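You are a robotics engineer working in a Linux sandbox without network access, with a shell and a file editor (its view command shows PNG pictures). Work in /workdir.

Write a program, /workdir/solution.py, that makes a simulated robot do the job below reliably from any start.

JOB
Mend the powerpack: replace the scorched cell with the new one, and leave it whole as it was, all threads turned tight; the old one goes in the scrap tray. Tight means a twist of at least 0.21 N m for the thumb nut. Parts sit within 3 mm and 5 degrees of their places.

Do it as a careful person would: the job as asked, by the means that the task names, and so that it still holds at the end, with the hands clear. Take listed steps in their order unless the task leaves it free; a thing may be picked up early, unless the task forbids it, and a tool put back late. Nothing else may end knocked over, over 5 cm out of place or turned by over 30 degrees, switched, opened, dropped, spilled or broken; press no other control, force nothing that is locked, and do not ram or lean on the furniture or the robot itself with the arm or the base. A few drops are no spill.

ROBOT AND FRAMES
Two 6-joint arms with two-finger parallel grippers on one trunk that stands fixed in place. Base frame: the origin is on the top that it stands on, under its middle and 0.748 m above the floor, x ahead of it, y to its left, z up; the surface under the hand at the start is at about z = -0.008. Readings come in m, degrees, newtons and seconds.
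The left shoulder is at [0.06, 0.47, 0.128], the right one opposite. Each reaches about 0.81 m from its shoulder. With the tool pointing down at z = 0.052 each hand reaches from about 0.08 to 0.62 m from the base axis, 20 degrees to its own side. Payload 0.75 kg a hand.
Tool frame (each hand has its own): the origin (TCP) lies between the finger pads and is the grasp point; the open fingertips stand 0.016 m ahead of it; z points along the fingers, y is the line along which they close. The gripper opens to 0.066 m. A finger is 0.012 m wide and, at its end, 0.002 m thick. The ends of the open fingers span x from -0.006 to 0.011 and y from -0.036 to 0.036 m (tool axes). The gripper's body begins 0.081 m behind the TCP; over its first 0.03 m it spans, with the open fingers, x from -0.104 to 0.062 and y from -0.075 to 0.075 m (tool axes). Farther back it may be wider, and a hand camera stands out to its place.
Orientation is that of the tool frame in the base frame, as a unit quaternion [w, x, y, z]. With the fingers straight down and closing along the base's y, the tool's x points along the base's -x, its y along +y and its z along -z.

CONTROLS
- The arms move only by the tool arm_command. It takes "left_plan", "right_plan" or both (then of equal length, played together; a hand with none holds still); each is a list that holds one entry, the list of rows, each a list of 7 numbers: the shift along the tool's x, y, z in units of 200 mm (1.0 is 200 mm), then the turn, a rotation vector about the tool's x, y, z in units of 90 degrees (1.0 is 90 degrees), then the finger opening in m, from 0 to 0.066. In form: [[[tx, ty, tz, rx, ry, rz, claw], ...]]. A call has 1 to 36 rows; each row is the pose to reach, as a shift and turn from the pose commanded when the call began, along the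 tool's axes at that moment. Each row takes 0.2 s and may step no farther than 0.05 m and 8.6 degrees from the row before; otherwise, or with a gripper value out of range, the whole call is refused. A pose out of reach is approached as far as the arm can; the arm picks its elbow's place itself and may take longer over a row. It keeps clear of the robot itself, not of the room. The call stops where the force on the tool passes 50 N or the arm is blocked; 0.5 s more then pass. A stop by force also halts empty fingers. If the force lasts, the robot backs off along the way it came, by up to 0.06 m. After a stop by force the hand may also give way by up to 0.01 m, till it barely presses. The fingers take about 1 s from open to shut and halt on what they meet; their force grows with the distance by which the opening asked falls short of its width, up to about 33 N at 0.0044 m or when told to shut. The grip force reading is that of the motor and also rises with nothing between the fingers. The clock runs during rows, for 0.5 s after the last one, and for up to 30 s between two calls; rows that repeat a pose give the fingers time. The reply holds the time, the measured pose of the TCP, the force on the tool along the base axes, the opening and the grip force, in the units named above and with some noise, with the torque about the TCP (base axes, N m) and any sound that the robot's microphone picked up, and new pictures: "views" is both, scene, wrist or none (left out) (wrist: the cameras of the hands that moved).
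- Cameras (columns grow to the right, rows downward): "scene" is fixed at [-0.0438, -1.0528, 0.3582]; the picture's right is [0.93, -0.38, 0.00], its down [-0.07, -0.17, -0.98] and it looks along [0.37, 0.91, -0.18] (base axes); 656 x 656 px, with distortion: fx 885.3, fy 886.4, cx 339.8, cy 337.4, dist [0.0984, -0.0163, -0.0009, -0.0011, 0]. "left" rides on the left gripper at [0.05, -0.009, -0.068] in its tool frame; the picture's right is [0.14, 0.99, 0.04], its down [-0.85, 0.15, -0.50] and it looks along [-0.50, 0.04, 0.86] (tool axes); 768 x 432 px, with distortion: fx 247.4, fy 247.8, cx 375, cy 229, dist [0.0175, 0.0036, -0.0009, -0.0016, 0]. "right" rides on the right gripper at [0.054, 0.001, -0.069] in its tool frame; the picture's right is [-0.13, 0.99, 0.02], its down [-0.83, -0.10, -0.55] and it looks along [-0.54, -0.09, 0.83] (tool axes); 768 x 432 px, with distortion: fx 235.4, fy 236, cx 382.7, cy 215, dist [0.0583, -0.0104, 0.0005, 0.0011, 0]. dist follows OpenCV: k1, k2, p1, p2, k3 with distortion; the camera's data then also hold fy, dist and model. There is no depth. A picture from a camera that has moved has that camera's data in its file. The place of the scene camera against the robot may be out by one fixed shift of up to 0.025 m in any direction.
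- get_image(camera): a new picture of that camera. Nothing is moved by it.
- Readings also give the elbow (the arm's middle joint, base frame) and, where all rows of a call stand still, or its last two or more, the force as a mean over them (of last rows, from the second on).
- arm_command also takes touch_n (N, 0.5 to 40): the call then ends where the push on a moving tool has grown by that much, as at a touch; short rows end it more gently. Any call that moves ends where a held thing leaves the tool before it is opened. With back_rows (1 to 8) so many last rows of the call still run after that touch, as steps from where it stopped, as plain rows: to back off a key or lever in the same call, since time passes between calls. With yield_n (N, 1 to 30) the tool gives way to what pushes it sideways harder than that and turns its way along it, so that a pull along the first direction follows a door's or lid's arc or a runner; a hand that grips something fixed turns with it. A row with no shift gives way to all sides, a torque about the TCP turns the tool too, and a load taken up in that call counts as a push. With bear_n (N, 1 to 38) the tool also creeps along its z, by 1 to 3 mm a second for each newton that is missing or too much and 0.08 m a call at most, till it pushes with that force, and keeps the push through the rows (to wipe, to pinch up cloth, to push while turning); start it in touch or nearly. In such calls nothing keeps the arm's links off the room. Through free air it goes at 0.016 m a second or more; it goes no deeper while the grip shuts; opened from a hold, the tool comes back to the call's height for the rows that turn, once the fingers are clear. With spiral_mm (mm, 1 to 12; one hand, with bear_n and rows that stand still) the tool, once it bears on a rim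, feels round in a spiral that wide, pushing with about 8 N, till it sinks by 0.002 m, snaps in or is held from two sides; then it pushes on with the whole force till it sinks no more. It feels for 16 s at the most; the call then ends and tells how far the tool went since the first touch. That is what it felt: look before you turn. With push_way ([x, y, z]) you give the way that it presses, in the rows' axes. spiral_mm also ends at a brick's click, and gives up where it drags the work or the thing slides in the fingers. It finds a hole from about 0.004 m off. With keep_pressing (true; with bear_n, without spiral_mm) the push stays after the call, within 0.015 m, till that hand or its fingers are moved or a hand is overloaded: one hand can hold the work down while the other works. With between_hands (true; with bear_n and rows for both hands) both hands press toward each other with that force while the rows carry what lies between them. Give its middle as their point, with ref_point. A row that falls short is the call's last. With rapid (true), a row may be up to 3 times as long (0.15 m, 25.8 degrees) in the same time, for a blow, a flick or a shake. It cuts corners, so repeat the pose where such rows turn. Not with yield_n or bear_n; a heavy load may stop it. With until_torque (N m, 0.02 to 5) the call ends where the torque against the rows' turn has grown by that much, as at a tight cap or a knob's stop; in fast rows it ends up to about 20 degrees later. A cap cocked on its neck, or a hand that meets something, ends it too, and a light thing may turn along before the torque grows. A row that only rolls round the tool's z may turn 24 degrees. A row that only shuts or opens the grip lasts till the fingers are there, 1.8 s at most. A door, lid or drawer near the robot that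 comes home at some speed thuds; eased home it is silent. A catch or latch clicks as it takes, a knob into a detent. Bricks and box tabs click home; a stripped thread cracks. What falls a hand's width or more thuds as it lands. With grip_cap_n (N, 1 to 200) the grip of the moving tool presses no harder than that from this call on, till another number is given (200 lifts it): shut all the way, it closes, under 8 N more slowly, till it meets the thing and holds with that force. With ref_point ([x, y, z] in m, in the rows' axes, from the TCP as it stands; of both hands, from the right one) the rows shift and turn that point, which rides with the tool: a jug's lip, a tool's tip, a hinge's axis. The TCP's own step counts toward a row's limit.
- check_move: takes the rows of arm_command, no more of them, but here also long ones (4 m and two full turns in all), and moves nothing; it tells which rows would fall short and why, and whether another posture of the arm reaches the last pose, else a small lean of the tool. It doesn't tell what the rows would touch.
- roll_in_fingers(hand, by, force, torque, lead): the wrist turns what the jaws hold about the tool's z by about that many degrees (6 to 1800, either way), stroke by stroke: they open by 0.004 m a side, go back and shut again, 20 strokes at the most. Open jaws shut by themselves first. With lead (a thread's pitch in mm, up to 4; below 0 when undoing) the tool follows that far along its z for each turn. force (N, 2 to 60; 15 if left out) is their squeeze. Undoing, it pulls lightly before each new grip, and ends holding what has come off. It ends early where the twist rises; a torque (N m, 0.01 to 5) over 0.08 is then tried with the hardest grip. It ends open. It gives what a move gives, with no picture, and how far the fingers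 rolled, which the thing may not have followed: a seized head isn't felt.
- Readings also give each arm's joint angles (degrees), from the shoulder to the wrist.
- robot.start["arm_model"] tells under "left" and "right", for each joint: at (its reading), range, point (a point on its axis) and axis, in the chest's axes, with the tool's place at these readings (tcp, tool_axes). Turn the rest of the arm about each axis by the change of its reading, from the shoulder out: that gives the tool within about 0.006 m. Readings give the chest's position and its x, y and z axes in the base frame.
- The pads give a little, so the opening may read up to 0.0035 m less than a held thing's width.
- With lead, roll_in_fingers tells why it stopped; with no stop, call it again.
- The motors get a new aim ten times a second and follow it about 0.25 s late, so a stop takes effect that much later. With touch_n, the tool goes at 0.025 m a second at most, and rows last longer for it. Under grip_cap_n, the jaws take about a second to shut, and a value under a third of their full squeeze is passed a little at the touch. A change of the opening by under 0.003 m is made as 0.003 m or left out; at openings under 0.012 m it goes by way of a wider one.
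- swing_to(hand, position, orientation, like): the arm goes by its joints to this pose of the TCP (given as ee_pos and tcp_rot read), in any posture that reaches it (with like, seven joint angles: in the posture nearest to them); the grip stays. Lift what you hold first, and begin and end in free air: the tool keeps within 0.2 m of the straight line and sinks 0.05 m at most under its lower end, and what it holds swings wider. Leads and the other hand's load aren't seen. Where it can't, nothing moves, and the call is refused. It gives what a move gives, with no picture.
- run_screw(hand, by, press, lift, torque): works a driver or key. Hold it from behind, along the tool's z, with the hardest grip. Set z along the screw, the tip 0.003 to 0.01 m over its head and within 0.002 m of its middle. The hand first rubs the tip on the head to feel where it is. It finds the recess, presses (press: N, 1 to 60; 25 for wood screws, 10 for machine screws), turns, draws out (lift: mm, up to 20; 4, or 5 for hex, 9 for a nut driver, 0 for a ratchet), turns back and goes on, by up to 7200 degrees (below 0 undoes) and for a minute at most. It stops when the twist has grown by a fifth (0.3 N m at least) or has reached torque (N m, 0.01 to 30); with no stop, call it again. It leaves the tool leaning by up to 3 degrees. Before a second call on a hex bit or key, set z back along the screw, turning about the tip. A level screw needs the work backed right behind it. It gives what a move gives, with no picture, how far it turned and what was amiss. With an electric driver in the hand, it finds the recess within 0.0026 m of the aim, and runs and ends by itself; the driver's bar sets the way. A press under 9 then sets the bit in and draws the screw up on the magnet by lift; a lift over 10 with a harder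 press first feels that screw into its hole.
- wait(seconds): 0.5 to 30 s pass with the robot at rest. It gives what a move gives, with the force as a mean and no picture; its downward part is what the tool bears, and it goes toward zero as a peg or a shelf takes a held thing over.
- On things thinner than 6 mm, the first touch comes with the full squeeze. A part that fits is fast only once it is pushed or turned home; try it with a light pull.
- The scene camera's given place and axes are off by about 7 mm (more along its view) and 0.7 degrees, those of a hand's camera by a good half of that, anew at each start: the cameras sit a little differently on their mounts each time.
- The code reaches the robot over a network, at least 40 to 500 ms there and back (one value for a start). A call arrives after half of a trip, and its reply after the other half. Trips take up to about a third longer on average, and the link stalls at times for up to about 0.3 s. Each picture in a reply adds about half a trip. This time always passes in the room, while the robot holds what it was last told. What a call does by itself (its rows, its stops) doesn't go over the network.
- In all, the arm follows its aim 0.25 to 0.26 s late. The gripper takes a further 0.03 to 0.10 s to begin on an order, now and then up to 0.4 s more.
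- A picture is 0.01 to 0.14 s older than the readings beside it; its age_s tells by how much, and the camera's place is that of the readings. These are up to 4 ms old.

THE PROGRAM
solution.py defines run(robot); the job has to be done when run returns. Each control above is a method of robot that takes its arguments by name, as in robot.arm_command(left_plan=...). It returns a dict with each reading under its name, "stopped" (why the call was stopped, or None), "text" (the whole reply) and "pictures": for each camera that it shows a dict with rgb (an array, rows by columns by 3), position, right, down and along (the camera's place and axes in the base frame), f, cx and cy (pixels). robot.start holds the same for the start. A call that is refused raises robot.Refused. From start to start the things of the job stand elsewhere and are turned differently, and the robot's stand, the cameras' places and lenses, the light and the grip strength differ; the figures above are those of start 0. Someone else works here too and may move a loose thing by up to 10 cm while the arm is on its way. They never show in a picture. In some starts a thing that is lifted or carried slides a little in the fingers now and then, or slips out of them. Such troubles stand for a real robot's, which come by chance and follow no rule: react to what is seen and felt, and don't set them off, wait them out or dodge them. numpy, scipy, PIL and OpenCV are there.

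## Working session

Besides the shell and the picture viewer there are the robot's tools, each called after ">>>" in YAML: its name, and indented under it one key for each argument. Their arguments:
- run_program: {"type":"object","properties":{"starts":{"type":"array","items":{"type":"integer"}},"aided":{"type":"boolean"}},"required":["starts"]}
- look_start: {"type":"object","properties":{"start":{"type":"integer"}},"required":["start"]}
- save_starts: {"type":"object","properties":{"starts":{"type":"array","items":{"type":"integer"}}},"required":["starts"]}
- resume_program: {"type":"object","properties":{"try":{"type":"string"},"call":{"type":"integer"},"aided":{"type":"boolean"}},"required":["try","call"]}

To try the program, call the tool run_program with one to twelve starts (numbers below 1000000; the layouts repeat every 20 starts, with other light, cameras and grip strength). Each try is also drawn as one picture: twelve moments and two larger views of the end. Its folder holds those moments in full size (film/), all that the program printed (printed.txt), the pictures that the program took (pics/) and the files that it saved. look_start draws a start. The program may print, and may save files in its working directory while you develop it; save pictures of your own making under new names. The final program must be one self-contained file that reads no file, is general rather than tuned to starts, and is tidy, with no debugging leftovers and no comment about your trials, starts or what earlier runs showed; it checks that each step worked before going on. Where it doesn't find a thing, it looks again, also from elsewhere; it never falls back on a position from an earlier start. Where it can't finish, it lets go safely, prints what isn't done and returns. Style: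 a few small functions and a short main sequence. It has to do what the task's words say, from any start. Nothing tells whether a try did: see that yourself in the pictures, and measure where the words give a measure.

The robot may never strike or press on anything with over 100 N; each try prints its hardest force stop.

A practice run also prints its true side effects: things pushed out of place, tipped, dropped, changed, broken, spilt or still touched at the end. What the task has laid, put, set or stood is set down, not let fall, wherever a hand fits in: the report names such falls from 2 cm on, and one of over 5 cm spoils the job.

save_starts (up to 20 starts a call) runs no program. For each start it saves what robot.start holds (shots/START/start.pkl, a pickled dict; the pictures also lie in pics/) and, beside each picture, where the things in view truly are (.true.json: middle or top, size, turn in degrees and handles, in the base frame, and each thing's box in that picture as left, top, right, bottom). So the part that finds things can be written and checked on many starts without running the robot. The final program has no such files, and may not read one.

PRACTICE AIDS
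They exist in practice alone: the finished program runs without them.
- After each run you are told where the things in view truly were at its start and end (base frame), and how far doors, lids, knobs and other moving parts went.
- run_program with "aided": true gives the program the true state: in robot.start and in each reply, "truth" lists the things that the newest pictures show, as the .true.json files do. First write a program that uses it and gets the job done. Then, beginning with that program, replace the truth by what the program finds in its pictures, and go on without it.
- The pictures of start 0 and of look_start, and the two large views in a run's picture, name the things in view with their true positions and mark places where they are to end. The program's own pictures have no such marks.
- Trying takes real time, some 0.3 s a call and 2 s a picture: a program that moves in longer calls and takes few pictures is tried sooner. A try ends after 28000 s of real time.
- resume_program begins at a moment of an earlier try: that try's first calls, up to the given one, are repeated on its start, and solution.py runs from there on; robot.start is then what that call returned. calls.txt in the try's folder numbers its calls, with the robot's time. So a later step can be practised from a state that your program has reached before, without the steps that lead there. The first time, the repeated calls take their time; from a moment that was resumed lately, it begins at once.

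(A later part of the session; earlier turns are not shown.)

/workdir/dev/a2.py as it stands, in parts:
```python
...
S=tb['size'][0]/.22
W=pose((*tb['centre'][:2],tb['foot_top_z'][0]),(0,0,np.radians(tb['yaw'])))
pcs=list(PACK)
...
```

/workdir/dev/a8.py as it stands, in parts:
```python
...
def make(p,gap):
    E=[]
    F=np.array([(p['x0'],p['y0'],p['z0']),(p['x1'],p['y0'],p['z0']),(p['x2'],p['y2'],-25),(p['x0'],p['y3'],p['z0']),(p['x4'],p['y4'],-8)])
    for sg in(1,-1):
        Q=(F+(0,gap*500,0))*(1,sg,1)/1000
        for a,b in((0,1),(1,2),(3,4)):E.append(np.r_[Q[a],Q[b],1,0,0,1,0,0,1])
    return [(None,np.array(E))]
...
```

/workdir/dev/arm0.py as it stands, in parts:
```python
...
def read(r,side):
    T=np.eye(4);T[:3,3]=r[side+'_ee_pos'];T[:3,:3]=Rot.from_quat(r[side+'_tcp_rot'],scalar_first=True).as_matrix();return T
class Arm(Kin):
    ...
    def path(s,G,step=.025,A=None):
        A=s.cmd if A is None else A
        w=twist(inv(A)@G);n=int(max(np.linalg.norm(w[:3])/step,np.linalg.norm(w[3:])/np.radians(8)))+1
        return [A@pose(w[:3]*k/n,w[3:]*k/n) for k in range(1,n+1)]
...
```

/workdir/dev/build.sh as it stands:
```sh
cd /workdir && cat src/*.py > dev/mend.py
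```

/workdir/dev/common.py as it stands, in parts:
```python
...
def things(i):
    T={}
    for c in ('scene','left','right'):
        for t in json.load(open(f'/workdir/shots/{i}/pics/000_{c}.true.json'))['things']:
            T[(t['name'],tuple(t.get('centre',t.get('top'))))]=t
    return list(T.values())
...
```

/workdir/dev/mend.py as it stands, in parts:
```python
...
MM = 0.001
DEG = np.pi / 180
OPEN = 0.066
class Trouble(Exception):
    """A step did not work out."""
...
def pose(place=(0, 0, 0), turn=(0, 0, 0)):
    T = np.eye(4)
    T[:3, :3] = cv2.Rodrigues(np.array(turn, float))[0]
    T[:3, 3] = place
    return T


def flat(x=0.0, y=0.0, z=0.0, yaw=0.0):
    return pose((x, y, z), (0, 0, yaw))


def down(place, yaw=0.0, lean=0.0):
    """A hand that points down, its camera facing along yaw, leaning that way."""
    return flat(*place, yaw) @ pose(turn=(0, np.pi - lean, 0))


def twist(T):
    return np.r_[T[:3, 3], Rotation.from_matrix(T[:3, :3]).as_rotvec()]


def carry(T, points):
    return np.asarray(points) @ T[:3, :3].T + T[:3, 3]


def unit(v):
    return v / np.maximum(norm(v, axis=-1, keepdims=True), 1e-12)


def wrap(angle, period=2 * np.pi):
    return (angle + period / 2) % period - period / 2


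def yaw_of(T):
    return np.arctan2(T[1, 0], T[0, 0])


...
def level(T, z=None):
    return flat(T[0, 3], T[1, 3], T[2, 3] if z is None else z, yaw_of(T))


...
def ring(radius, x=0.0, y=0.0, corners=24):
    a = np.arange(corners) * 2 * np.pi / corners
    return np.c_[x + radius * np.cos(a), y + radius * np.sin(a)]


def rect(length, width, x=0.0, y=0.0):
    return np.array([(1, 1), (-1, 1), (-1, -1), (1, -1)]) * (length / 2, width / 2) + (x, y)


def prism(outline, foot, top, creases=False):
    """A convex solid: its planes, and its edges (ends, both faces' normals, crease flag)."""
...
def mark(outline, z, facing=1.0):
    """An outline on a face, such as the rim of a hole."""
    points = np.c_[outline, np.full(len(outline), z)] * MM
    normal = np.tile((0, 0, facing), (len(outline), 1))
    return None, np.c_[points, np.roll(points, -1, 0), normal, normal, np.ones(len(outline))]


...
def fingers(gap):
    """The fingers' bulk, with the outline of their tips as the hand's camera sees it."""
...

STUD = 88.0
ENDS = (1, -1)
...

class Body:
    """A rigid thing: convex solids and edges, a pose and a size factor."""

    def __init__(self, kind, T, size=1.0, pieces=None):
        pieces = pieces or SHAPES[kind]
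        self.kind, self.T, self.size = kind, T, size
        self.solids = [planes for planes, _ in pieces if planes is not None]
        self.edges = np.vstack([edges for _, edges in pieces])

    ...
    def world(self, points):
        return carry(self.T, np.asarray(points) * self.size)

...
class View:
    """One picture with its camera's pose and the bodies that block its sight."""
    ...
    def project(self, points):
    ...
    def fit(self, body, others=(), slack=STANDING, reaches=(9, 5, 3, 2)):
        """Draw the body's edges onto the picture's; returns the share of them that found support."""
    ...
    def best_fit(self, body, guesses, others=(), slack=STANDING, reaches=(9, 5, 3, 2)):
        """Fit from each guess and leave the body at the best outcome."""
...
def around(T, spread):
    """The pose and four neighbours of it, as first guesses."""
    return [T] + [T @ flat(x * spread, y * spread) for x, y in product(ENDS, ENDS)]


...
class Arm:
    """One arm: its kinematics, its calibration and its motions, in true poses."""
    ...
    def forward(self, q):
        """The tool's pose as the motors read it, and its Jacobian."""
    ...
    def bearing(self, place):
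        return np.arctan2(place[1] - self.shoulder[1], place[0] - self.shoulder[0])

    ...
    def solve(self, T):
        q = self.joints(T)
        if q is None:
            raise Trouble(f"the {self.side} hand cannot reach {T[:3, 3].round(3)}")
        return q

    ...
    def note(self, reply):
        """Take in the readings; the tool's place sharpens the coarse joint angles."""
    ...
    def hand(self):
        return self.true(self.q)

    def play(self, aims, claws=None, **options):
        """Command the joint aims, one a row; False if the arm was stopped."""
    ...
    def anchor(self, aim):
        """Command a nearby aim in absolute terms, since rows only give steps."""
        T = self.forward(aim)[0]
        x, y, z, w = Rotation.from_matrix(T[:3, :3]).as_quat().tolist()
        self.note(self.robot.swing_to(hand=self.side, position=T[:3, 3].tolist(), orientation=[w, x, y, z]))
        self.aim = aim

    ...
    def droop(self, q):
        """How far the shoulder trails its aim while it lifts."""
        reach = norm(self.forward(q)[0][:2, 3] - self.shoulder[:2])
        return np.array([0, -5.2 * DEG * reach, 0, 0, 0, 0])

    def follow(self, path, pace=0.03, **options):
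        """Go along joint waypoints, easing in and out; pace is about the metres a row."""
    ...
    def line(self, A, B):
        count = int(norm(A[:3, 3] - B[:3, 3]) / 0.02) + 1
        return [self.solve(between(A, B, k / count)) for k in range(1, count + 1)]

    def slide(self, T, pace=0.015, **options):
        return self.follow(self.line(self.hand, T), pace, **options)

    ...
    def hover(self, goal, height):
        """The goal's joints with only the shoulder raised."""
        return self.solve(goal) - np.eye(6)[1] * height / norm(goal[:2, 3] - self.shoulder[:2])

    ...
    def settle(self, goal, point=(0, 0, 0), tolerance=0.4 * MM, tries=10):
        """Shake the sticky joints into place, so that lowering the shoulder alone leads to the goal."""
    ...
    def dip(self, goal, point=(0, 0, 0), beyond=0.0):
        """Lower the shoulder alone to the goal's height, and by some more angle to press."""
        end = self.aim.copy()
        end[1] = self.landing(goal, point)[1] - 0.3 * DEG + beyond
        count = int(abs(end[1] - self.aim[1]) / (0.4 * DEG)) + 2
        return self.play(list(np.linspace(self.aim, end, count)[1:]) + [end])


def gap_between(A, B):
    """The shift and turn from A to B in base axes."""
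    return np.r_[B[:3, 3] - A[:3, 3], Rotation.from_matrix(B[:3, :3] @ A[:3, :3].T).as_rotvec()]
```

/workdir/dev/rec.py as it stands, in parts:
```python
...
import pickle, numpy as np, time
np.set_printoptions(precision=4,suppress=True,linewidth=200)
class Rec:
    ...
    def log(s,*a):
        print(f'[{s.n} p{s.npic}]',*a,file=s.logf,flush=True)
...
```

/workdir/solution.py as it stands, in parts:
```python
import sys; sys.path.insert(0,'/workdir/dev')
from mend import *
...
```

View /tmp/a.png

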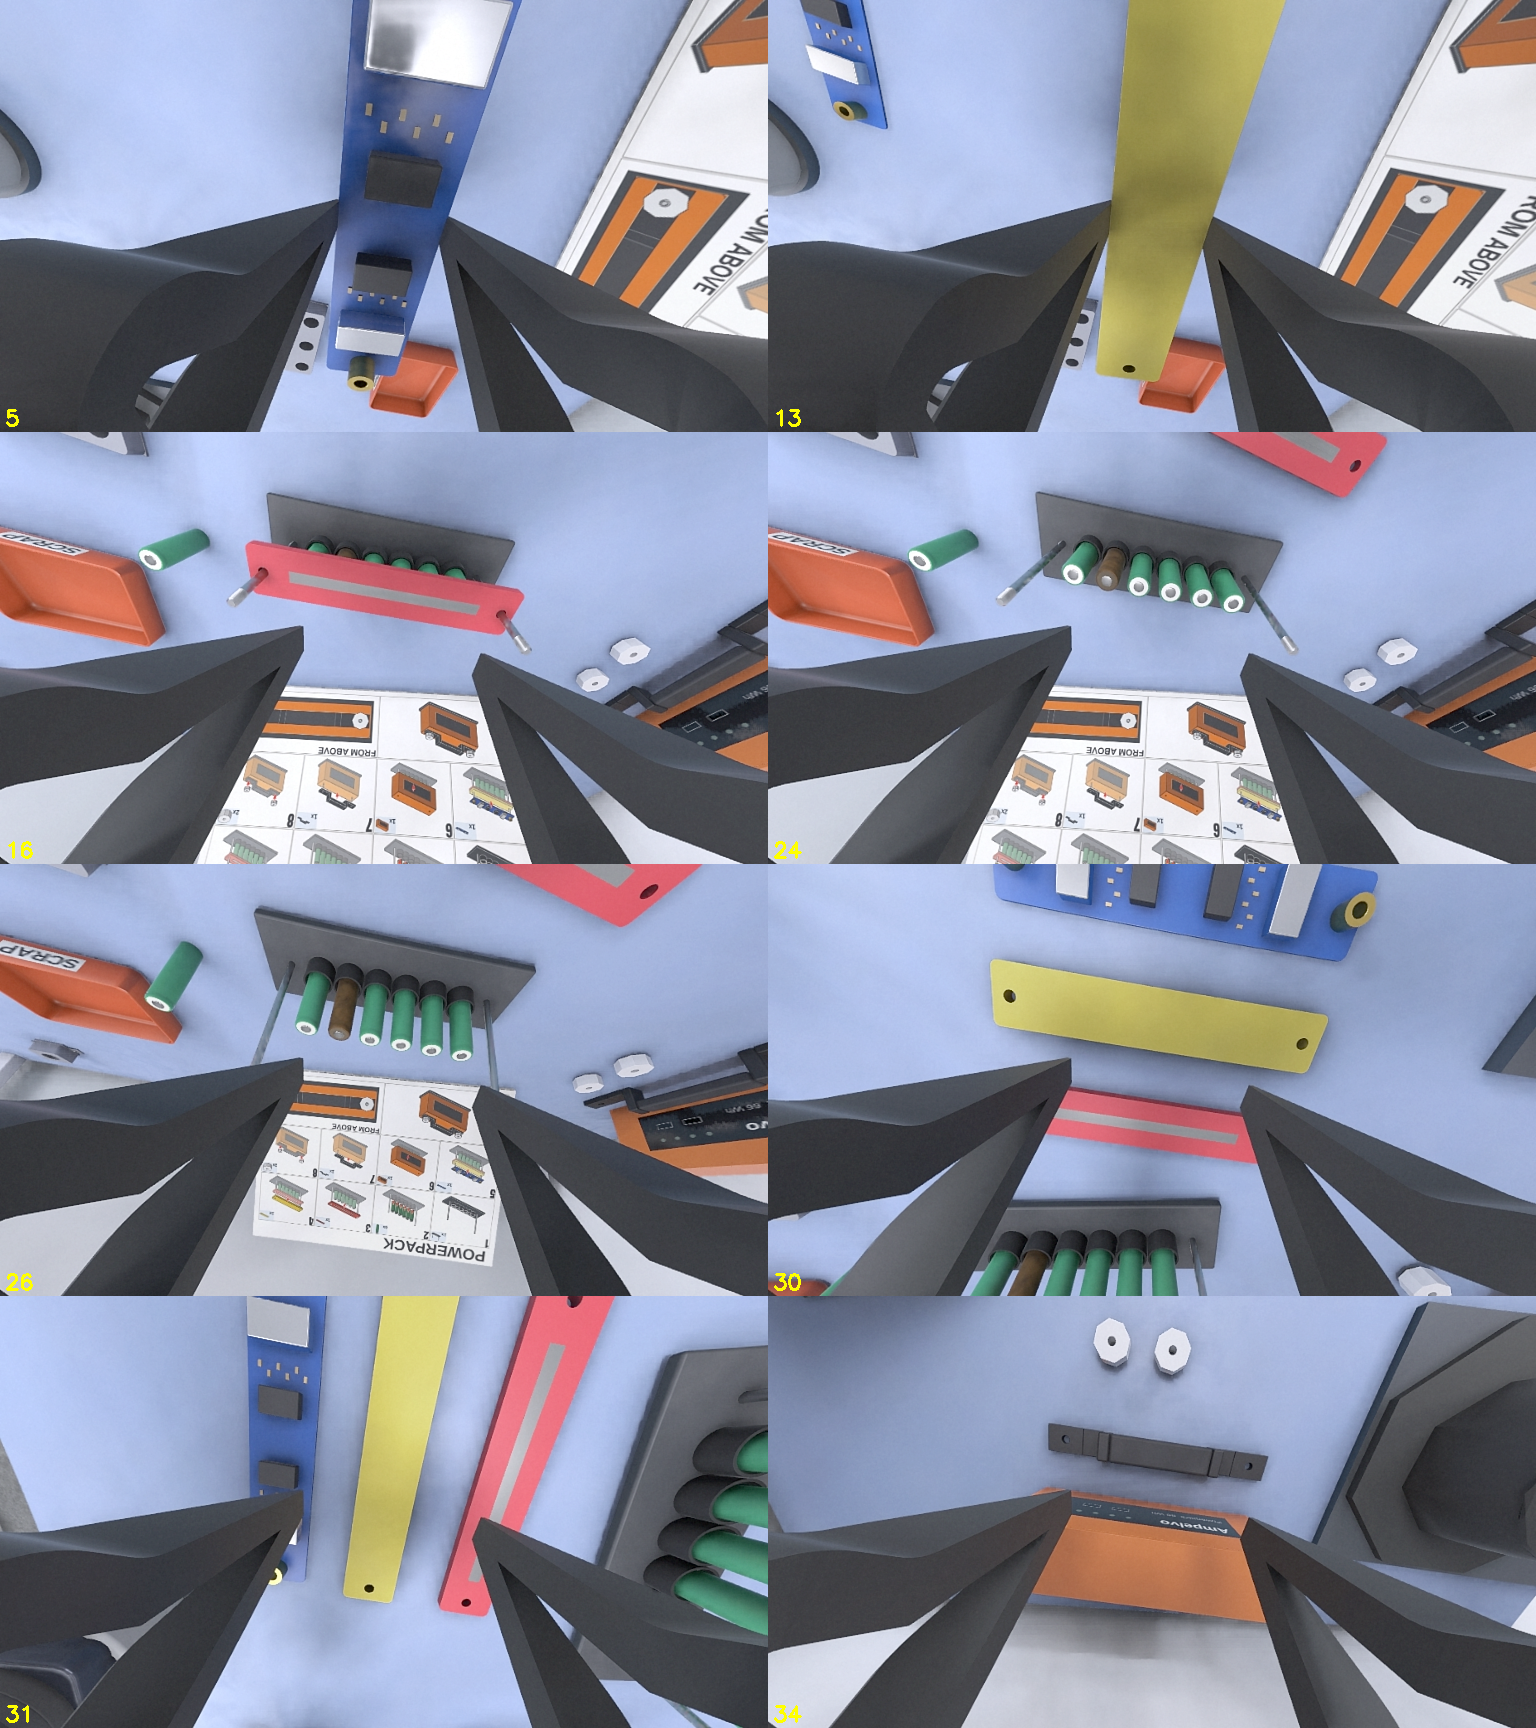

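```bash
cd /workdir && cat > dev/ortho.py <<'E'
import sys;sys.path.insert(0,'/workdir/dev')
from mend import *
import pickle
def load(run):
    V={}
    for n,p,T,H,gap,tr in pickle.load(open(f'/workdir/runs/{run}_start0/views.pkl','rb')):
        v=View(p,T,[Body('fingers',H,pieces=fingers(gap)[0])]);v.H=H;v.truth=tr;V[n]=v
    return V
def tpose(v,name,k=0):
    t=[t for t in v.truth if name in t['name']][k];return flat(*t['centre'][:2],t['foot_top_z'][0],t['yaw']*DEG)
def patch(v,c,ex,ey,half=15,px=12):
    g=(np.arange(2*half*px)+.5)/px-half
    P=c+MM*(g[None,:,None]*ex-g[:,None,None]*ey)
    u=v.project(P).astype('float32');im=cv2.remap(v.picture['rgb'][:,:,::-1].copy(),u[...,0],u[...,1],cv2.INTER_CUBIC)
    im=(255*(im/255.)**.65).astype('uint8')
    for k in range(-half,half+1):
        l=12 if k%5==0 else 5;x=(k+half)*px
        cv2.line(im,(x,0),(x,l),(0,255,255));cv2.line(im,(0,x),(l,x),(0,255,255))
    return im
E
python3 - <<'E'
import sys;sys.path.insert(0,'/workdir/dev')
from ortho import *
V=load('013');ims=[];Z=np.array([0,0,1.])
def side(v,c,**k):
    d=unit(c-v.eye);return patch(v,c,unit(np.cross(d,Z)),Z,**k)
def top(v,T,p,**k):return patch(v,carry(T,np.array(p)*MM),T[:3,0],T[:3,1],**k)
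for n in(16,17,28):
    v=V[n];ims.append(side(v,carry(tpose(v,'base'),(.088*(1 if n<20 else -1),0,.120))))
v=V[30];ims.append(side(v,carry(tpose(v,'base'),(-.0625,0,.02))))
v=V[30];ims.append(top(v,tpose(v,'pad'),(88,0,10)));ims.append(top(v,tpose(v,'board'),(-88,0,13)))
v=V[34];ims.append(top(v,tpose(v,'handle'),(88,0,8)));ims.append(top(v,tpose(v,'nut'),(0,0,17)))
v=V[17];ims.append(top(v,tpose(v,'bar'),(88,0,8)))
v=V[25];ims.append(top(v,tpose(v,'scorch'),(0,0,65)));ims.append(top(v,tpose(v,'scorch'),(-25,0,65)))
v=V[31];ims.append(top(v,tpose(v,'base'),(-62.5,0,30)))
cv2.imwrite('/tmp/a.png',np.vstack([np.hstack(ims[k:k+4]) for k in range(0,12,4)]))
E
```

```text
(no output)
```

View /tmp/a.png

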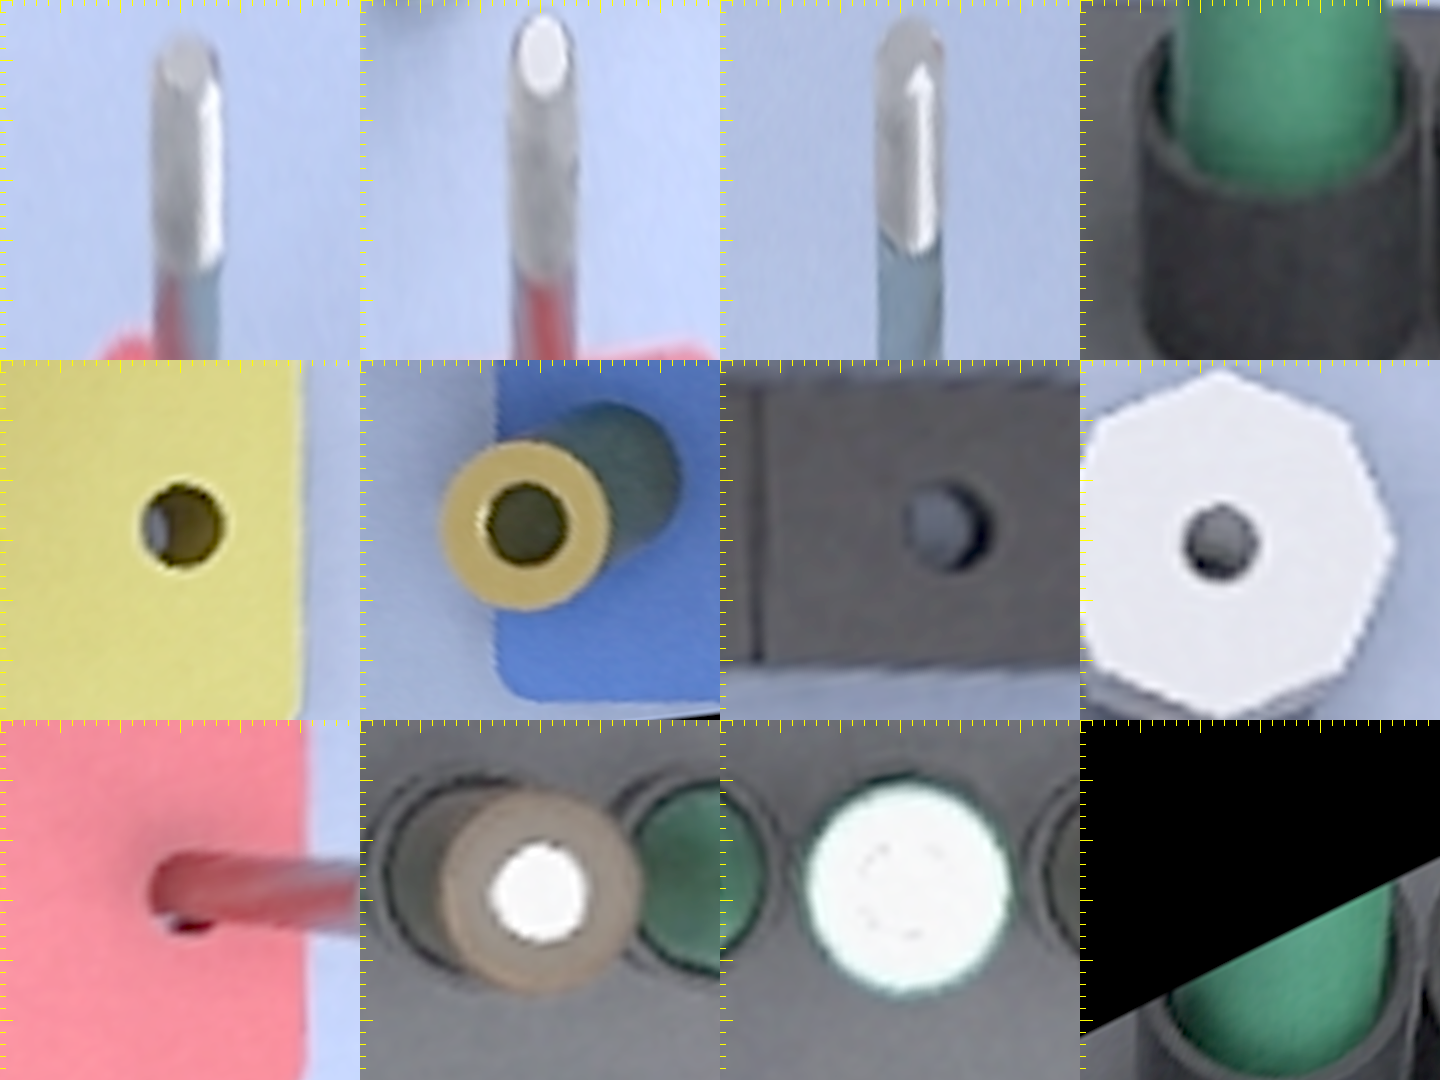

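```bash
cd /workdir && cat > dev/fit2.py <<'E'
import sys;sys.path.insert(0,'/workdir/dev')
from ortho import *
np.set_printoptions(precision=2,suppress=True,linewidth=170)
def refine(make,p,views,name,others=lambda v,T:[],k=0,step=(1.,.5,.25)):
    p=np.array(p,float);Ts=[]
    for v in views:
        b=Body('x',tpose(v,name,k),1.,make(*p));v.fit(b,others(v,b.T),slack=np.r_[[3*MM]*2,1*MM,.3*DEG,.3*DEG,2*DEG],reaches=(5,3,2));Ts.append(b.T)
    def score(p,keep=False):
        S=[]
        for i,v in enumerate(views):
            b=Body('x',Ts[i],1.,make(*p));S.append(v.fit(b,others(v,b.T),slack=np.r_[[1*MM]*2,.1*MM,.1*DEG,.1*DEG,1*DEG],reaches=(2,2)))
            if keep:Ts[i]=b.T
        return np.array(S)
    for st in step:
        for j in range(len(p)):
            ds=np.arange(-3,4)*st;sc=np.array([score(p+d*np.eye(len(p))[j]).mean() for d in ds]);w=np.exp((sc-sc.max())/(.2*np.ptp(sc)+1e-9));p[j]+=(ds*w).sum()/w.sum()
        s=score(p,True)
    print(name,p,s);print('   d',np.array([twist(inv(tpose(v,name,k))@T)/np.repeat([MM,DEG],3) for v,T in zip(views,Ts)]).T[[0,1,2,5]])
V=load('013');U=load('012')
def plate(l,w,t,r,s):return [prism(rect(l,w),0,t,True)]+[mark(ring(r,s*e),t) for e in ENDS]
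refine(plate,[196,36,10,3.6,88],[V[n] for n in(8,9,10,15,29,30,31,32)],'pad')
refine(lambda l,w,t,a,b:plate(l,w,t,3.6,88)+[mark(rect(a,b),t)],[196,36,8,140,9],[V[n] for n in(16,17,18,23,29,31,32)],'bar')
def board(l,w,t,R,h,x1,l1,w1,h1,x2,l2,w2,h2):return [prism(rect(l,w),0,t)]+[p for e in ENDS for p in(prism(ring(R,88*e),t,h,True),mark(ring(3.6,88*e),h),prism(rect(l1,w1,x1*e),t,h1,True),prism(rect(l2,w2,x2*e),t,h2))]
refine(board,[196,40,3,7,13,55,16,28,11,19,14,20,8],[V[n] for n in(2,5,7,29,31,32)]+[U[n] for n in(24,25,26,27)],'board')
def base(l,w,t,r,top,pitch,R,h,rc,hc):return [prism(rect(l,w),0,t)]+[prism(ring(r,88*e),t,top) for e in ENDS]+[p for k in np.arange(6)-2.5 for p in(prism(ring(R,k*pitch),t,h),prism(ring(rc,k*pitch),t,hc,True))]
refine(base,[219.5,71.7,9.8,2.8,128.5,25,11.8,30,9,74],[V[n] for n in(24,25,26,27,28,30)],'base')
refine(lambda l,w,h,r:[prism(rect(l,w),0,h,True)]+[mark(ring(r,88*e),h) for e in ENDS],[211.8,55.8,99,3.6],[U[n] for n in(14,15,16,17,18,23)]+[V[33],V[35]],'hood')
refine(lambda a,w,t,x,l:[prism(rect(85,23.3),24.4,33.4)]+[p for e in ENDS for p in(prism(rect(11.2,23,48.1*e),0,33.7),prism(rect(l,w,x*e),0,t),mark(ring(a,88*e),t))],[3.6,23.6,7.6,78.8,50.2],[U[n] for n in(8,11,13)]+[V[33],V[34]],'handle')
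refine(lambda r,h:[prism(ring(r),0,h,True)],[9,64],[V[n] for n in(16,17,24,25,26)],'cell',k=4)
E
time python3 dev/fit2.py
```

```text
pad [196.09  36.07   9.73   0.2   88.57] [0.74 0.9  0.89 0.94 0.94 0.93 0.95 0.94]
   d [[ 1.09  0.94  0.95 -0.45 -0.1  -0.2   0.27  0.3 ]
 [ 0.82  1.08  0.93  0.71  1.08  1.13  0.67  0.86]
 [-0.54 -0.24  0.31 -0.2   0.1   0.39  0.18  0.01]
 [-0.62 -0.67 -0.68 -0.14 -0.02 -0.02 -0.08 -0.13]]
bar [195.81  35.97   7.92 140.74   8.42] [0.78 0.91 0.92 0.93 0.92 0.91 0.88]
   d [[ 0.6   0.69  0.37 -0.45  0.15  0.15  0.3 ]
 [ 0.63  0.77  0.53  0.62  0.9   0.69  0.71]
 [-0.19 -0.07  0.49  0.1   0.13 -0.08 -0.01]
 [-0.09 -0.19 -0.19 -0.4  -0.26 -0.39 -0.51]]
board [195.17  39.7    2.77   6.96  13.47  54.97  15.74  29.79  12.42  20.01  13.74  21.84  10.4 ] [0.81 0.74 0.83 0.85 0.8  0.86 0.87 0.68 0.91 0.91]
   d [[-0.44  0.45 -0.48 -0.68 -0.68 -0.64  0.4   0.84  0.67  0.6 ]
 [ 0.38  0.86  0.09  1.13  0.51  1.01  0.9   0.28  1.28  0.76]
 [ 0.43  0.79  0.67 -0.02 -0.78  0.1   0.31 -0.08 -0.21 -0.35]
 [-0.29 -0.5  -0.12 -0.12 -0.16 -0.28 -0.31 -0.32 -0.32 -0.31]]
base [219.36  71.31   9.75   2.52 126.22  24.92  11.73  26.88   8.78  71.98] [0.68 0.72 0.72 0.7  0.65 0.73]
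   d [[ 1.41  1.02  1.48  1.11  1.    1.73]
 [ 1.07  1.27  0.08  0.88  1.39  0.95]
 [-0.35 -0.29 -0.94 -0.1   0.13  0.4 ]
 [-0.26 -0.31 -0.19 -0.32 -0.07 -0.19]]
hood [211.58  55.84  99.03   0.13] [0.93 0.76 0.93 0.93 0.94 0.92 0.68 0.61]
   d [[ 0.32  0.63  0.86  0.44  0.74  3.75  4.24 -1.16]
 [ 0.93  0.68  1.59  1.06  0.93  0.21  0.72  1.1 ]
 [-0.03 -0.62  0.04 -0.31 -0.04  0.75  0.42  0.08]
 [-0.56 -0.45 -0.51 -0.54 -0.58 -0.03 -0.23 -0.26]]
handle [ 0.75 24.07  7.33 78.87 49.99] [0.85 0.64 0.77 0.74 0.79]
   d [[ 0.28  0.28  2.9   3.75  4.14]
 [ 0.86  0.23  0.81  0.89  1.26]
 [ 0.71  1.59  0.47  0.49  0.8 ]
 [-0.37 -0.45 -0.42 -0.07  0.02]]Traceback (most recent call last):
  File "/workdir/dev/fit2.py", line 29, in <module>
    refine(lambda r,h:[prism(ring(r),0,h,True)],[9,64],[V[n] for n in(16,17,24,25,26)],'cell',k=4)
    ~~~~~~^^^^^^^^^^^^^^^^^^^^^^^^^^^^^^^^^^^^^^^^^^^^^^^^^^^^^^^^^^^^^^^^^^^^^^^^^^^^^^^^^^^^^^^^
  File "/workdir/dev/fit2.py", line 7, in refine
    b=Body('x',tpose(v,name,k),1.,make(*p));v.fit(b,others(v,b.T),slack=np.r_[[3*MM]*2,1*MM,.3*DEG,.3*DEG,2*DEG],reaches=(5,3,2));Ts.append(b.T)
               ~~~~~^^^^^^^^^^
  File "/workdir/dev/ortho.py", line 10, in tpose
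    t=[t for t in v.truth if name in t['name']][k];return flat(*t['centre'][:2],t['foot_top_z'][0],t['yaw']*DEG)
      ~~~~~~~~~~~~~~~~~~~~~~~~~~~~~~~~~~~~~~~~~^^^
IndexError: list index out of range

real	0m46.448s
user	0m45.657s
sys	0m0.497s
```

```bash
cd /workdir && python3 - <<'E'
import sys;sys.path.insert(0,'dev')
from common import *
for i in range(20):
    T={t['name']:t for t in things(i)}
    b=T.get('powerpack base') or T.get('pack hood');c=np.array(b['centre'][:2]);y=np.radians(b['yaw']);d=.088*np.array([np.cos(y),np.sin(y)])
    L=np.array([.06,.47]);Rr=L*[1,-1];n=np.linalg.norm
    be=np.degrees(np.arctan2(*(c-L)[::-1]))
    f=lambda v:','.join('%d'%round(x*1000) for x in v)
    o=lambda k:'%s L%.2f R%.2f [%s]'%(f(T[k]['centre'][:2]),n(T[k]['centre'][:2]-L),n(T[k]['centre'][:2]-Rr),f(T[k]['size'][::2])) if k in T else None
    print(i,f(c),'[%s]'%f(b['size'][::2]),'y%d'%b['yaw'],'b%.0f'%be,'L %.2f %.2f'%(n(c-d-L),n(c+d-L)),'|cell',o('cell'),'|tray',o('scrap tray'),'|lf',*((f(T['leaflet']['centre'][:2]),int(T['leaflet']['yaw'])) if 'leaflet' in T else ()))
E
ls -l --time-style=full-iso runs/013_start0/solution.py runs/013_start0/log.txt
```

```text
0 360,121 [220,130] y-78 b-49 L 0.39 0.54 |cell 404,-53 L0.63 R0.54 [18,65] |tray 503,-176 L0.78 R0.53 [140,29] |lf 620,210 -72
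1 177,19 [227,134] y-90 b-75 L 0.38 0.55 |cell 354,-132 L0.67 R0.45 [19,67] |tray 336,28 L0.52 R0.57 [136,29] |lf 562,119 -80
2 257,170 [224,132] y-61 b-57 L 0.27 0.45 |cell 174,49 L0.44 R0.53 [18,66] |tray None |lf
3 294,137 [229,135] y-103 b-55 L 0.35 0.47 |cell 220,-336 L0.82 R0.21 [19,68] |tray None |lf 521,4 -84
4 278,263 [216,128] y-46 b-44 L 0.21 0.39 |cell 297,119 L0.42 R0.63 [18,64] |tray None |lf
5 187,163 [228,134] y-20 b-68 L 0.28 0.40 |cell 219,-55 L0.55 R0.44 [19,67] |tray None |lf 529,58 -82
6 205,97 [221,130] y-30 b-69 L 0.34 0.47 |cell 61,-53 L0.52 R0.42 [18,65] |tray 184,-71 L0.56 R0.42 [137,30] |lf 444,46 -89
7 162,22 [218,129] y-114 b-77 L 0.39 0.53 |cell 318,108 L0.44 R0.63 [18,65] |tray 324,-158 L0.68 R0.41 [131,29] |lf 501,130 -101
8 308,99 [235,139] y-65 b-56 L 0.36 0.53 |cell 202,-230 L0.71 R0.28 [19,70] |tray 141,39 L0.44 R0.52 [133,28] |lf 506,27 -92
9 363,71 [222,131] y-145 b-53 L 0.51 0.51 |cell None |tray 404,-156 L0.71 R0.47 [138,30] |lf 604,111 -87
10 252,75 [237,139] y-140 b-64 L 0.43 0.47 |cell 209,-116 L0.60 R0.38 [19,70] |tray 220,-213 L0.70 R0.30 [135,30] |lf 468,8 -97
11 173,128 [209,123] y-126 b-72 L 0.32 0.42 |cell 236,-130 L0.63 R0.38 [17,62] |tray 299,-233 L0.74 R0.34 [136,29] |lf 484,96 -101
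12 292,136 [233,137] y-10 b-55 L 0.35 0.47 |cell 54,-295 L0.77 R0.18 [19,69] |tray 265,-21 L0.53 R0.49 [132,29] |lf 557,-67 -88
13 128,121 [208,122] y-102 b-79 L 0.28 0.44 |cell 145,-73 L0.55 R0.41 [17,61] |tray 412,-201 L0.76 R0.44 [130,28] |lf 456,143 -94
14 397,130 [218,128] y-124 b-45 L 0.47 0.50 |cell 109,7 L0.47 R0.48 [18,64] |tray 427,-186 L0.75 R0.46 [138,28] |lf 616,-78 -85
15 297,40 [212,125] y-110 b-61 L 0.44 0.55 |cell 99,-273 L0.74 R0.20 [17,62] |tray 156,110 L0.37 R0.59 [140,28] |lf 530,97 -89
16 328,3 [223,131] y-135 b-60 L 0.52 0.57 |cell 157,-241 L0.72 R0.25 [18,66] |tray 388,-176 L0.72 R0.44 [140,28] |lf 605,-48 -93
17 316,-11 [237,140] y-98 b-62 L 0.48 0.62 |cell 73,-294 L0.76 R0.18 [19,70] |tray 177,-30 L0.51 R0.46 [131,29] |lf 579,-3 -96
18 243,78 [217,128] y-30 b-65 L 0.36 0.51 |cell 146,-199 L0.67 R0.28 [18,64] |tray 422,-133 L0.70 R0.49 [139,29] |lf 591,76 -87
19 405,89 [216,127] y-130 b-48 L 0.51 0.53 |cell 295,86 L0.45 R0.60 [18,64] |tray 403,-188 L0.74 R0.44 [132,30] |lf 624,-61 -94
-rw-r--r-- 1 agent agent 3967 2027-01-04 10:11:16.540416613 +0000 runs/013_start0/log.txt
-rw-r--r-- 1 agent agent 3437 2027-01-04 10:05:26.585722243 +0000 runs/013_start0/solution.py
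```

```bash
cd /workdir && python3 - <<'E'
s=open('src/20_shapes.py').read()
i=s.index('STUD = 88.0');j=s.index('class Body')
s=s[:i]+'''def holes(z):
    return [mark(ring(3.6, x), z) for x in STUDS]


def moved(pieces, T):
    return [(None if planes is None else np.c_[planes[:, :3], planes[:, 3] + planes[:, :3] @ T[:3, 3]],
             edges + np.r_[T[:3, 3], T[:3, 3], np.zeros(7)]) for planes, edges in pieces]


ENDS = (1, -1)
STUDS = (88.0, -88.0)
SEATS = (np.arange(6) - 2.5) * 25
SHAPES = {
    "base": [prism(rect(219.5, 71.6), 0, 9.8)] + [prism(ring(2.75, x), 10, 128.5) for x in STUDS]
            + [prism(ring(11.8, x), 10, 27.5) for x in SEATS] + [prism(ring(9, x), 10, 73.5, True) for x in SEATS],
    "bar": [prism(rect(196, 36), 0, 8, True), mark(rect(140.5, 8.4), 8)] + holes(8),
    "pad": [prism(rect(196, 36), 0, 10, True)] + holes(10),
    "board": [prism(rect(195.7, 39.9), 0, 3)] + [prism(ring(7, x), 3, 13, True) for x in STUDS] + holes(13)
             + [prism(rect(15.8, 29.8, 55 * e), 3, 12.2, True) for e in ENDS]
             + [prism(rect(13.8, 21.8, 20 * e), 3, 10.2) for e in ENDS],
    "hood": [prism(rect(211.8, 55.8), 0, 99, True)] + holes(99),
    "handle": [prism(rect(85, 23.5), 24.4, 33.4)] + [prism(rect(11.2, 23.3, 48.1 * e), 0, 33.7) for e in ENDS]
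              + [prism(rect(50.1, 23.9, 78.8 * e), 0, 7.6) for e in ENDS] + holes(8),
    "nut": [prism(ring(14.6, corners=8), 0, 17, True), mark(ring(3.1), 17), mark(ring(3.1), 0, -1)],
    "cell": [prism(ring(9), 0, 63.7, True)],
}


'''+s[j:]
open('src/20_shapes.py','w').write(s)
E
sh dev/build.sh
cat > solution.py <<'E'
import sys; sys.path.insert(0,'/workdir/dev')
from mend import *
from rec import *
SEAT=dict(bar=75,pad=83,board=93,hood=10,handle=109)
TIP=dict(bar=0,pad=0,board=-1,hood=76,handle=15,nut=2,cell=46)
HOLE=dict(bar=0,pad=0,board=0,hood=96,handle=0,nut=0,cell=0)
WIDE=dict(bar=36,pad=36,board=40,hood=56,handle=24,nut=27,cell=18)
def run(robot):
    R=Rec(robot);log=R.log
    st,err,mount,pack=pickle.load(open('/workdir/runs/008_start0/state.pkl','rb'))
    a=Arm(R,'left',st);a.errors=err;a.mount=mount;a.note(R.wait(seconds=.5));a.anchor(a.q)
    views=[];table=pack.T[2,3];U=np.repeat([MM,DEG],3)
    def look():
        v=a.look();views.append((R.npic,v.picture,v.T,a.hand,a.gap,R.last['truth']));pickle.dump(views,open('views.pkl','wb'));return v
    def tr(*n): return [(t['name'][-5:],t['centre'],t['yaw'],t['tilt']) for t in R.last['truth'] if any(k in t['name'] for k in n)]
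    def go(G,z=.2):
        up=lambda T:flat(z=max(0,z-T[2,3]))@T
        a.follow(a.line(a.hand,up(a.hand))+[a.solve(up(G))]+a.line(up(G),G))
    def vant(c,yaw,d):
        G=down((0,0,0),yaw);G[:3,3]=c-G[:3,:3]@(np.array([.05,0,-.07])+d*np.array([-.4,0,.92]));return G
    def facing(T):b=a.bearing(T[:3,3]);return b+wrap(yaw_of(T)-b,np.pi)
    def poise(claw):
        mid=a.aim.copy();mid[1]=(a.q+.55*a.droop(a.q))[1];a.play([mid]*3,[a.claw,claw,claw])
    on=[];base=Body('base',flat(.3555,.1225,table,-80*DEG),pack.size)
    def seebase():
        go(vant(base.world((0,0,.11)),facing(base.T),.2));v=look()
        p=Body('p',base.T,base.size,SHAPES['base']+[x for n in on for x in moved(SHAPES[n],flat(z=SEAT[n]*MM))])
        s=v.best_fit(p,around(p.T,4*MM));base.T=p.T
        s2=v.fit(base,[p],slack=np.r_[1,1,.05,.02,.02,.5]*U,reaches=(3,2));log('base',round(s,2),round(s2,2),twist(base.T)/U,twist(inv(p.T)@base.T)/U,tr('base',*on[-1:]))
        base.T=level(base.T@flat(z=.12))@flat(z=-.12)
    def take(b,yaw=None):
        k=b.kind;yaw=facing(b.T) if yaw is None else yaw
        go(vant(b.world((0,0,TIP[k]*MM+.01)),yaw,.2 if k in SEAT else .14));v=look();s=v.best_fit(b,around(b.T,3*MM) if k in SEAT else [b.T],reaches=(9,5,3,2) if k in SEAT else (4,3,2));log(k,round(s,2),twist(b.T)/U)
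        b.T=level(b.T@flat(z=HOLE[k]*MM))@flat(z=-HOLE[k]*MM)
        G=down(b.world((0,0,(TIP[k]+15.5)*MM)),facing(b.T) if k in SEAT else yaw)
        if k!='nut':G=G@flat(-.002)
        a.claw=min(OPEN,(WIDE[k]+14)*MM);a.follow([a.hover(G,.035)]);a.settle(G);a.dip(G,beyond=.3*DEG);poise(0)
        b.held=inv(a.hand)@b.T;v=look();s=v.fit(b,slack=np.r_[1,3,1,1,1,2]*U,reaches=(9,5,3,2))
        log(' grip',a.gap,gap_between(G,a.hand)/U,'fit',round(s,2),twist(inv(a.hand@b.held)@b.T)/U);b.held=inv(a.hand)@b.T
    def fit_on(b,home,entry,z):
        k=b.kind
        if k in SEAT and (home@inv(b.held))[:2,0]@(home[:2,3]-a.shoulder[:2])>0:home=home@flat(yaw=np.pi)
        H=home@inv(b.held);G=flat(z=entry)@H;pt=carry(b.held,(0,0,HOLE[k]*MM))
        go(flat(z=z)@G,G[2,3]+z)
        if z>.03:a.slide(flat(z=.02)@G)
        a.follow([a.hover(G,.012)]);v=look();b.T=a.hand@b.held;s=v.fit(b,slack=np.r_[1,3,1,1,1,2]*U);log(' held',round(s,2),twist(inv(a.hand@b.held)@b.T)/U,tr(k,'base'))
        n=R.n;ok=a.settle(G,pt);log(' settled',ok,R.n-n,gap_between(G@pose(pt),a.hand@pose(pt))/U)
        a.dip(G,pt,beyond=1.2*DEG);log(' dipped',gap_between(G@pose(pt),a.hand@pose(pt))/U);look()
        for i in range(3):
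            if a.hand[2,3]<G[2,3]-.004:break
            J=a.forward(a.q)[1][[0,1,5],3:]
            a.play([a.aim+np.r_[0,0,0,np.linalg.solve(J,min(1,t/10,(35-t)/10)*np.array([.005*np.cos(t*1.),.005*np.sin(t*1.),2.5*DEG*np.sin(t*.62)]))] for t in range(36)])
            log(' wiggled',gap_between(G@pose(pt),a.hand@pose(pt))/U)
        else:raise Trouble('miss')
        a.slide(flat(z=-.002)@H,pace=.008);log(' home',gap_between(H,a.hand)/U)
        poise(min(OPEN,(WIDE[k]+10)*MM));a.slide(flat(z=.05)@H);a.claw=OPEN
    seebase()
    c=Body('cell',base.T@flat(.0375,0,.01),base.size);take(c,facing(base.T));a.slide(flat(z=.1)@a.hand,pace=.008);look();log(tr('scor','base'))
    v=look();log(v.fit(base),twist(base.T)/U);base.T=level(base.T)
    fit_on(c,base.T@flat(.0375,0,.01),.018,.06)
    for k,T in(('bar',flat(.241,.149,table,-90*DEG)),('pad',flat(.169,.15,table,-90*DEG)),('board',flat(.102,.15,table,-90*DEG)),('hood',flat(.356,.578,table,0)),('handle',flat(.354,.5,table,0))):
        seebase();b=Body(k,T,base.size);take(b)
        fit_on(b,base.T@flat(z=SEAT[k]*MM),(129-SEAT[k]-HOLE[k])*MM,.03+HOLE[k]*MM);on.append(k)
    seebase()
E
tail -1 runs/013_start0/calls.txt
```

```text
240 597.7 s get_image
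```

>>> resume_program:
  try: "013_start0"
  call: 240
  aided: true

```text
start 0: the program ran to its end; ended at 929 s after 146 calls; force stops 0; side effects: none; picture: runs/014_start0/film.png
truly, at the start (base frame, m): powerpack base middle [0.36, 0.121, 0.056], turned -78.0 degrees; cell middle [0.404, -0.053, 0.024], turned 66.0 degrees; pack hood middle [0.36, 0.121, 0.051], turned -78.0 degrees; carrying handle middle [0.36, 0.121, 0.118], turned -78.0 degrees; thumb nut middle [0.341, 0.207, 0.117], turned -78.0 degrees; thumb nut middle [0.379, 0.035, 0.117], turned -78.0 degrees; pack scrap top [0.503, -0.176, -0.005], turned -84.0 degrees; mug middle [0.134, -0.137, 0.039], turned 141.0 degrees; scrap tray middle [0.503, -0.176, 0.006], turned -84.0 degrees; leaflet middle [0.62, 0.21, 0.118], turned -72.0 degrees
truly, at the end (base frame, m): powerpack base middle [0.355, 0.123, 0.056], turned -80.0 degrees; cell middle [0.344, 0.184, 0.034], turned -79.0 degrees; cell middle [0.349, 0.16, 0.034], turned -80.0 degrees; cell middle [0.353, 0.135, 0.034], turned -79.0 degrees; cell middle [0.358, 0.111, 0.034], turned -80.0 degrees; cell middle [0.404, -0.053, 0.024], turned 66.0 degrees; cell middle [0.366, 0.061, 0.034], turned -85.0 degrees; contact bar middle [0.356, 0.123, 0.071], turned -80.0 degrees; spacer pad middle [0.355, 0.123, 0.08], turned -80.0 degrees; charging board middle [0.194, 0.15, -0.002], turned -92.0 degrees; pack hood middle [0.342, 0.573, 0.041], turned -1.0 degrees; carrying handle middle [0.439, 0.147, 0.004], turned -77.0 degrees; thumb nut middle [0.354, 0.419, 0.0], turned -167.0 degrees; thumb nut middle [0.403, 0.421, 0.0], turned 104.0 degrees; scorched cell middle [0.362, 0.086, 0.034], turned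 -77.0 degrees; pack scrap top [0.503, -0.176, -0.005], turned -84.0 degrees
```

```bash
cd /workdir; sed -i 's/precision=4/precision=2/' dev/rec.py; cat runs/014_start0/log.txt | sed -E 's/([0-9]\.[0-9]{2})[0-9]{2}/\1/g; s/ +/ /g' | cut -c1-250
```

```text
[4 p1] base 0.7 0.7 [355.99 122.31 -7.71 -0.07 0.11 -80.30] [-0.00 0.00 -0. -0.00 -0.00 -0.00] [(' base', [0.355, 0.123, 0.056], -80.0, 0)]
[6 p2] cell 0.5 [362.22 86.02 0.88 0.11 -0.11 -80.89]
[15 p3] grip 0.01 [-0.32 -0.08 -2.93 -0.00 0.14 0.00] fit 0.39 [ 0.339 -0.29 0.112 -0.12 0.21 -0.12]
[17 p4] [(' base', [0.355, 0.123, 0.056], -80.0, 0), (' cell', [0.36, 0.088, 0.128], -81.0, 0)]
[18 p5] 0.49941482897789 [356.32 121.62 -8.23 -0.18 -0.15 -80.28]
[22 p6] held 0.49 [ 0.29 0.21 -0.44 0.05 0.02 -0.22] [(' base', [0.355, 0.123, 0.056], -80.0, 0), ('cell', [0.344, 0.184, 0.034], -80.0, 0), ('cell', [0.349, 0.159, 0.034], -80.0, 0), ('cell', [0.353, 0.135, 0.034], -80.0, 0), ('cell', [0.358, 0.11, 
[24 p6] settled True 2 [ 1.09 -0.80 7.75 -0.61 -0.69 -0.11]
[25 p6] dipped [-0.81 1.29 -8.83 0.59 0.44 0.03]
[27 p7] home [-0.30 0.39 -0.73 0.44 0.38 0.07]
[31 p8] base 0.71 0.71 [356.18 122.10 -7.95 0.00 0.11 -80.31] [-0.01 0.00 0.00 -0.00 -0.00 -0.00] [(' base', [0.355, 0.123, 0.056], -80.0, 0)]
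[33 p9] bar 0.94 [241.82 149.35 -6.88 0.12 0.09 -90.46]
[41 p10] grip 0.03 [-0.84 -0.10 -0.591 -0.06 0.17 0.17] fit 0.92 [ 0.27 -0.98 -0.93 -0.36 -0.15 0.06 ]
[44 p11] held 0.87 [ 0.68 -0.06 -1.07 -0.55 0.37 0.22] [(' base', [0.355, 0.123, 0.056], -80.0, 0), ('t bar', [0.356, 0.122, 0.134], -80.0, 1)]
[44 p11] settled True 0 [ 0.23 -0.19 10.29 -0.54 -0.63 -0.21]
[45 p11] dipped [ -1.02 0.415 -11.95 1.09 1.10 -0.134 ]
[47 p12] home [ 0.44 -0.63 1.01 0.24 0.25 -0.06]
[51 p13] base 0.94 0.91 [356.16 122.27 -7.29 0.05 0.48 -80.33] [-0.10 0.00 -0.00 -0.00 -0.00 0.01] [(' base', [0.355, 0.123, 0.056], -80.0, 0), ('t bar', [0.356, 0.122, 0.071], -80.0, 0)]
[53 p14] pad 0.92 [169.71 150.23 -7.72 -0.00 -0.01 -90.14]
[59 p15] grip 0.03 [ 0.09 0.22 0.38 -0.02 0.08 -0.07] fit 0.92 [ 0.40 -0.03 -0.02 -0.14 -0.09 0.06]
[62 p16] held 0.87 [ 0.27 0.01 -0.09 0.19 -0.01 0.07] [(' base', [0.355, 0.123, 0.056], -80.0, 0), ('r pad', [0.356, 0.122, 0.139], -80.0, 1)]
[63 p16] settled True 1 [ 0.43 0.10 11.86 -0.93 -0.95 -0.11]
[64 p16] dipped [ 0.009 0.84 -9.79 1.17 0.77 -0.00]
[66 p17] home [ 0.11 -0.14 -0.65 0.30 0.21 0.07]
[70 p18] base 0.92 0.92 [355.94 122.11 -7.36 -0.13 0.48 -80.343 ] [-0.04 -0.094 -0.00 0.00 -0.00 -0.044 ] [(' base', [0.355, 0.123, 0.056], -80.0, 0), ('r pad', [0.356, 0.122, 0.08], -80.0, 0)]
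[72 p19] board 0.84 [102.60 151.02 -7.14 0.08 0.04 -90.16]
[81 p20] grip 0.0 [-0.842 -0.55 0.95 -0.31 0.02 -0.01] fit 0.01 [ 0.10 0.00 0.06 -0.00 0.12 0.00]
[84 p21] held 0.16 [-0.34 -0.00 0.59 -1.73 0.43 -0.2 ] [(' base', [0.355, 0.123, 0.056], -80.0, 0), ('board', [0.194, 0.15, -0.002], -92.0, 0)]
[87 p21] settled True 3 [ 0.11 0.25 10.40 -0.94 -0.88 -0.09]
[88 p21] dipped [ 0.23 0.24 -9.02 0.72 0.74 -0.03]
[90 p22] home [ 0.73 -0.35 -0.45 0.38 0.22 -0.03]
[94 p23] base 0.51 0.82 [355.89 122.12 -5.60 -1.53 0.39 -80.416 ] [ 0.12 -0.11 -0.00 -0.00 0.00 -0.03] [(' base', [0.355, 0.123, 0.056], -80.0, 0), ('board', [0.194, 0.15, -0.002], -92.0, 0)]
[96 p24] hood 0.88 [356.23 577.792 -7.05 0.01 0.32 -0.26]
[104 p25] grip 0.05 [ 0.32 0.45 0.89 0.178 -0.402 -0.13] fit 0.93 [ 0.33 0.52 -0.33 0.09 0.08 0.03]
[105 p25] arm_command STOP stopped in row 8 (left hand): the held thing left the tool; the commanded pose is now the measured one
[109 p26] held 0.07 [-0.37 -0.00 -0.95 -0.21 1.11 0.33] [(' base', [0.355, 0.123, 0.056], -80.0, 0), (' hood', [0.341, 0.568, 0.041], -3.0, 0)]
[112 p26] settled True 3 [-0.36 0.05 7.14 -0.40 -1.12 -0.00]
[113 p26] dipped [-0.09 -0.62 -8.14 0.83 0.05 0.06]
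[115 p27] home [ 1.686 -0.805 3.41 0.37 -0.71 -0.01]
[119 p28] base 0.48 0.82 [371.09 116.54 -5.73 1.24 -0.96 -80.39] [ 0.13 0.23 0.00 -0.00 0.00 -0.06] [(' base', [0.355, 0.123, 0.056], -80.0, 0), (' hood', [0.341, 0.568, 0.041], -3.0, 0)]
[121 p29] handle 0.76 [354.49 499.86 -7.265 0.03 -0.15 -0.07]
[129 p30] grip 0.02 [ 1.71 0.29 5.11 0.05 -0.63 0.00] fit 0.65 [-0.48 0.328 -0.43 0.61 -0.45 0.00]
[132 p31] held 0.66 [ 0.81 0.12 -0.622 0.15 -0.16 0.02] [(' base', [0.355, 0.123, 0.056], -80.0, 0), ('andle', [0.368, 0.117, 0.153], -80.0, 1)]
[138 p31] settled True 6 [-0.09 -0.01 9.72 -0.86 -1.19 -0.01]
[139 p31] dipped [ 0.52 -0.52 -0.74 -0.02 -0.39 -0.03]
[141 p32] wiggled [ 3.00 -1.00 -6.49 0.36 -0.25 0.55]
[142 p32] home [ 2.21 -1.23 3.45 -0.12 -1.16 0.357 ]
[144 p32] arm_command heard: thud
[146 p33] base 0.25 0.0 [368.69 114.26 -9.32 -0.03 -0.22 -80.53] [ 0.00 -0.01 0. 0. 0. -0.00] [(' base', [0.355, 0.123, 0.056], -80.0, 0), ('andle', [0.439, 0.147, 0.004], -77.0, 90)]
```

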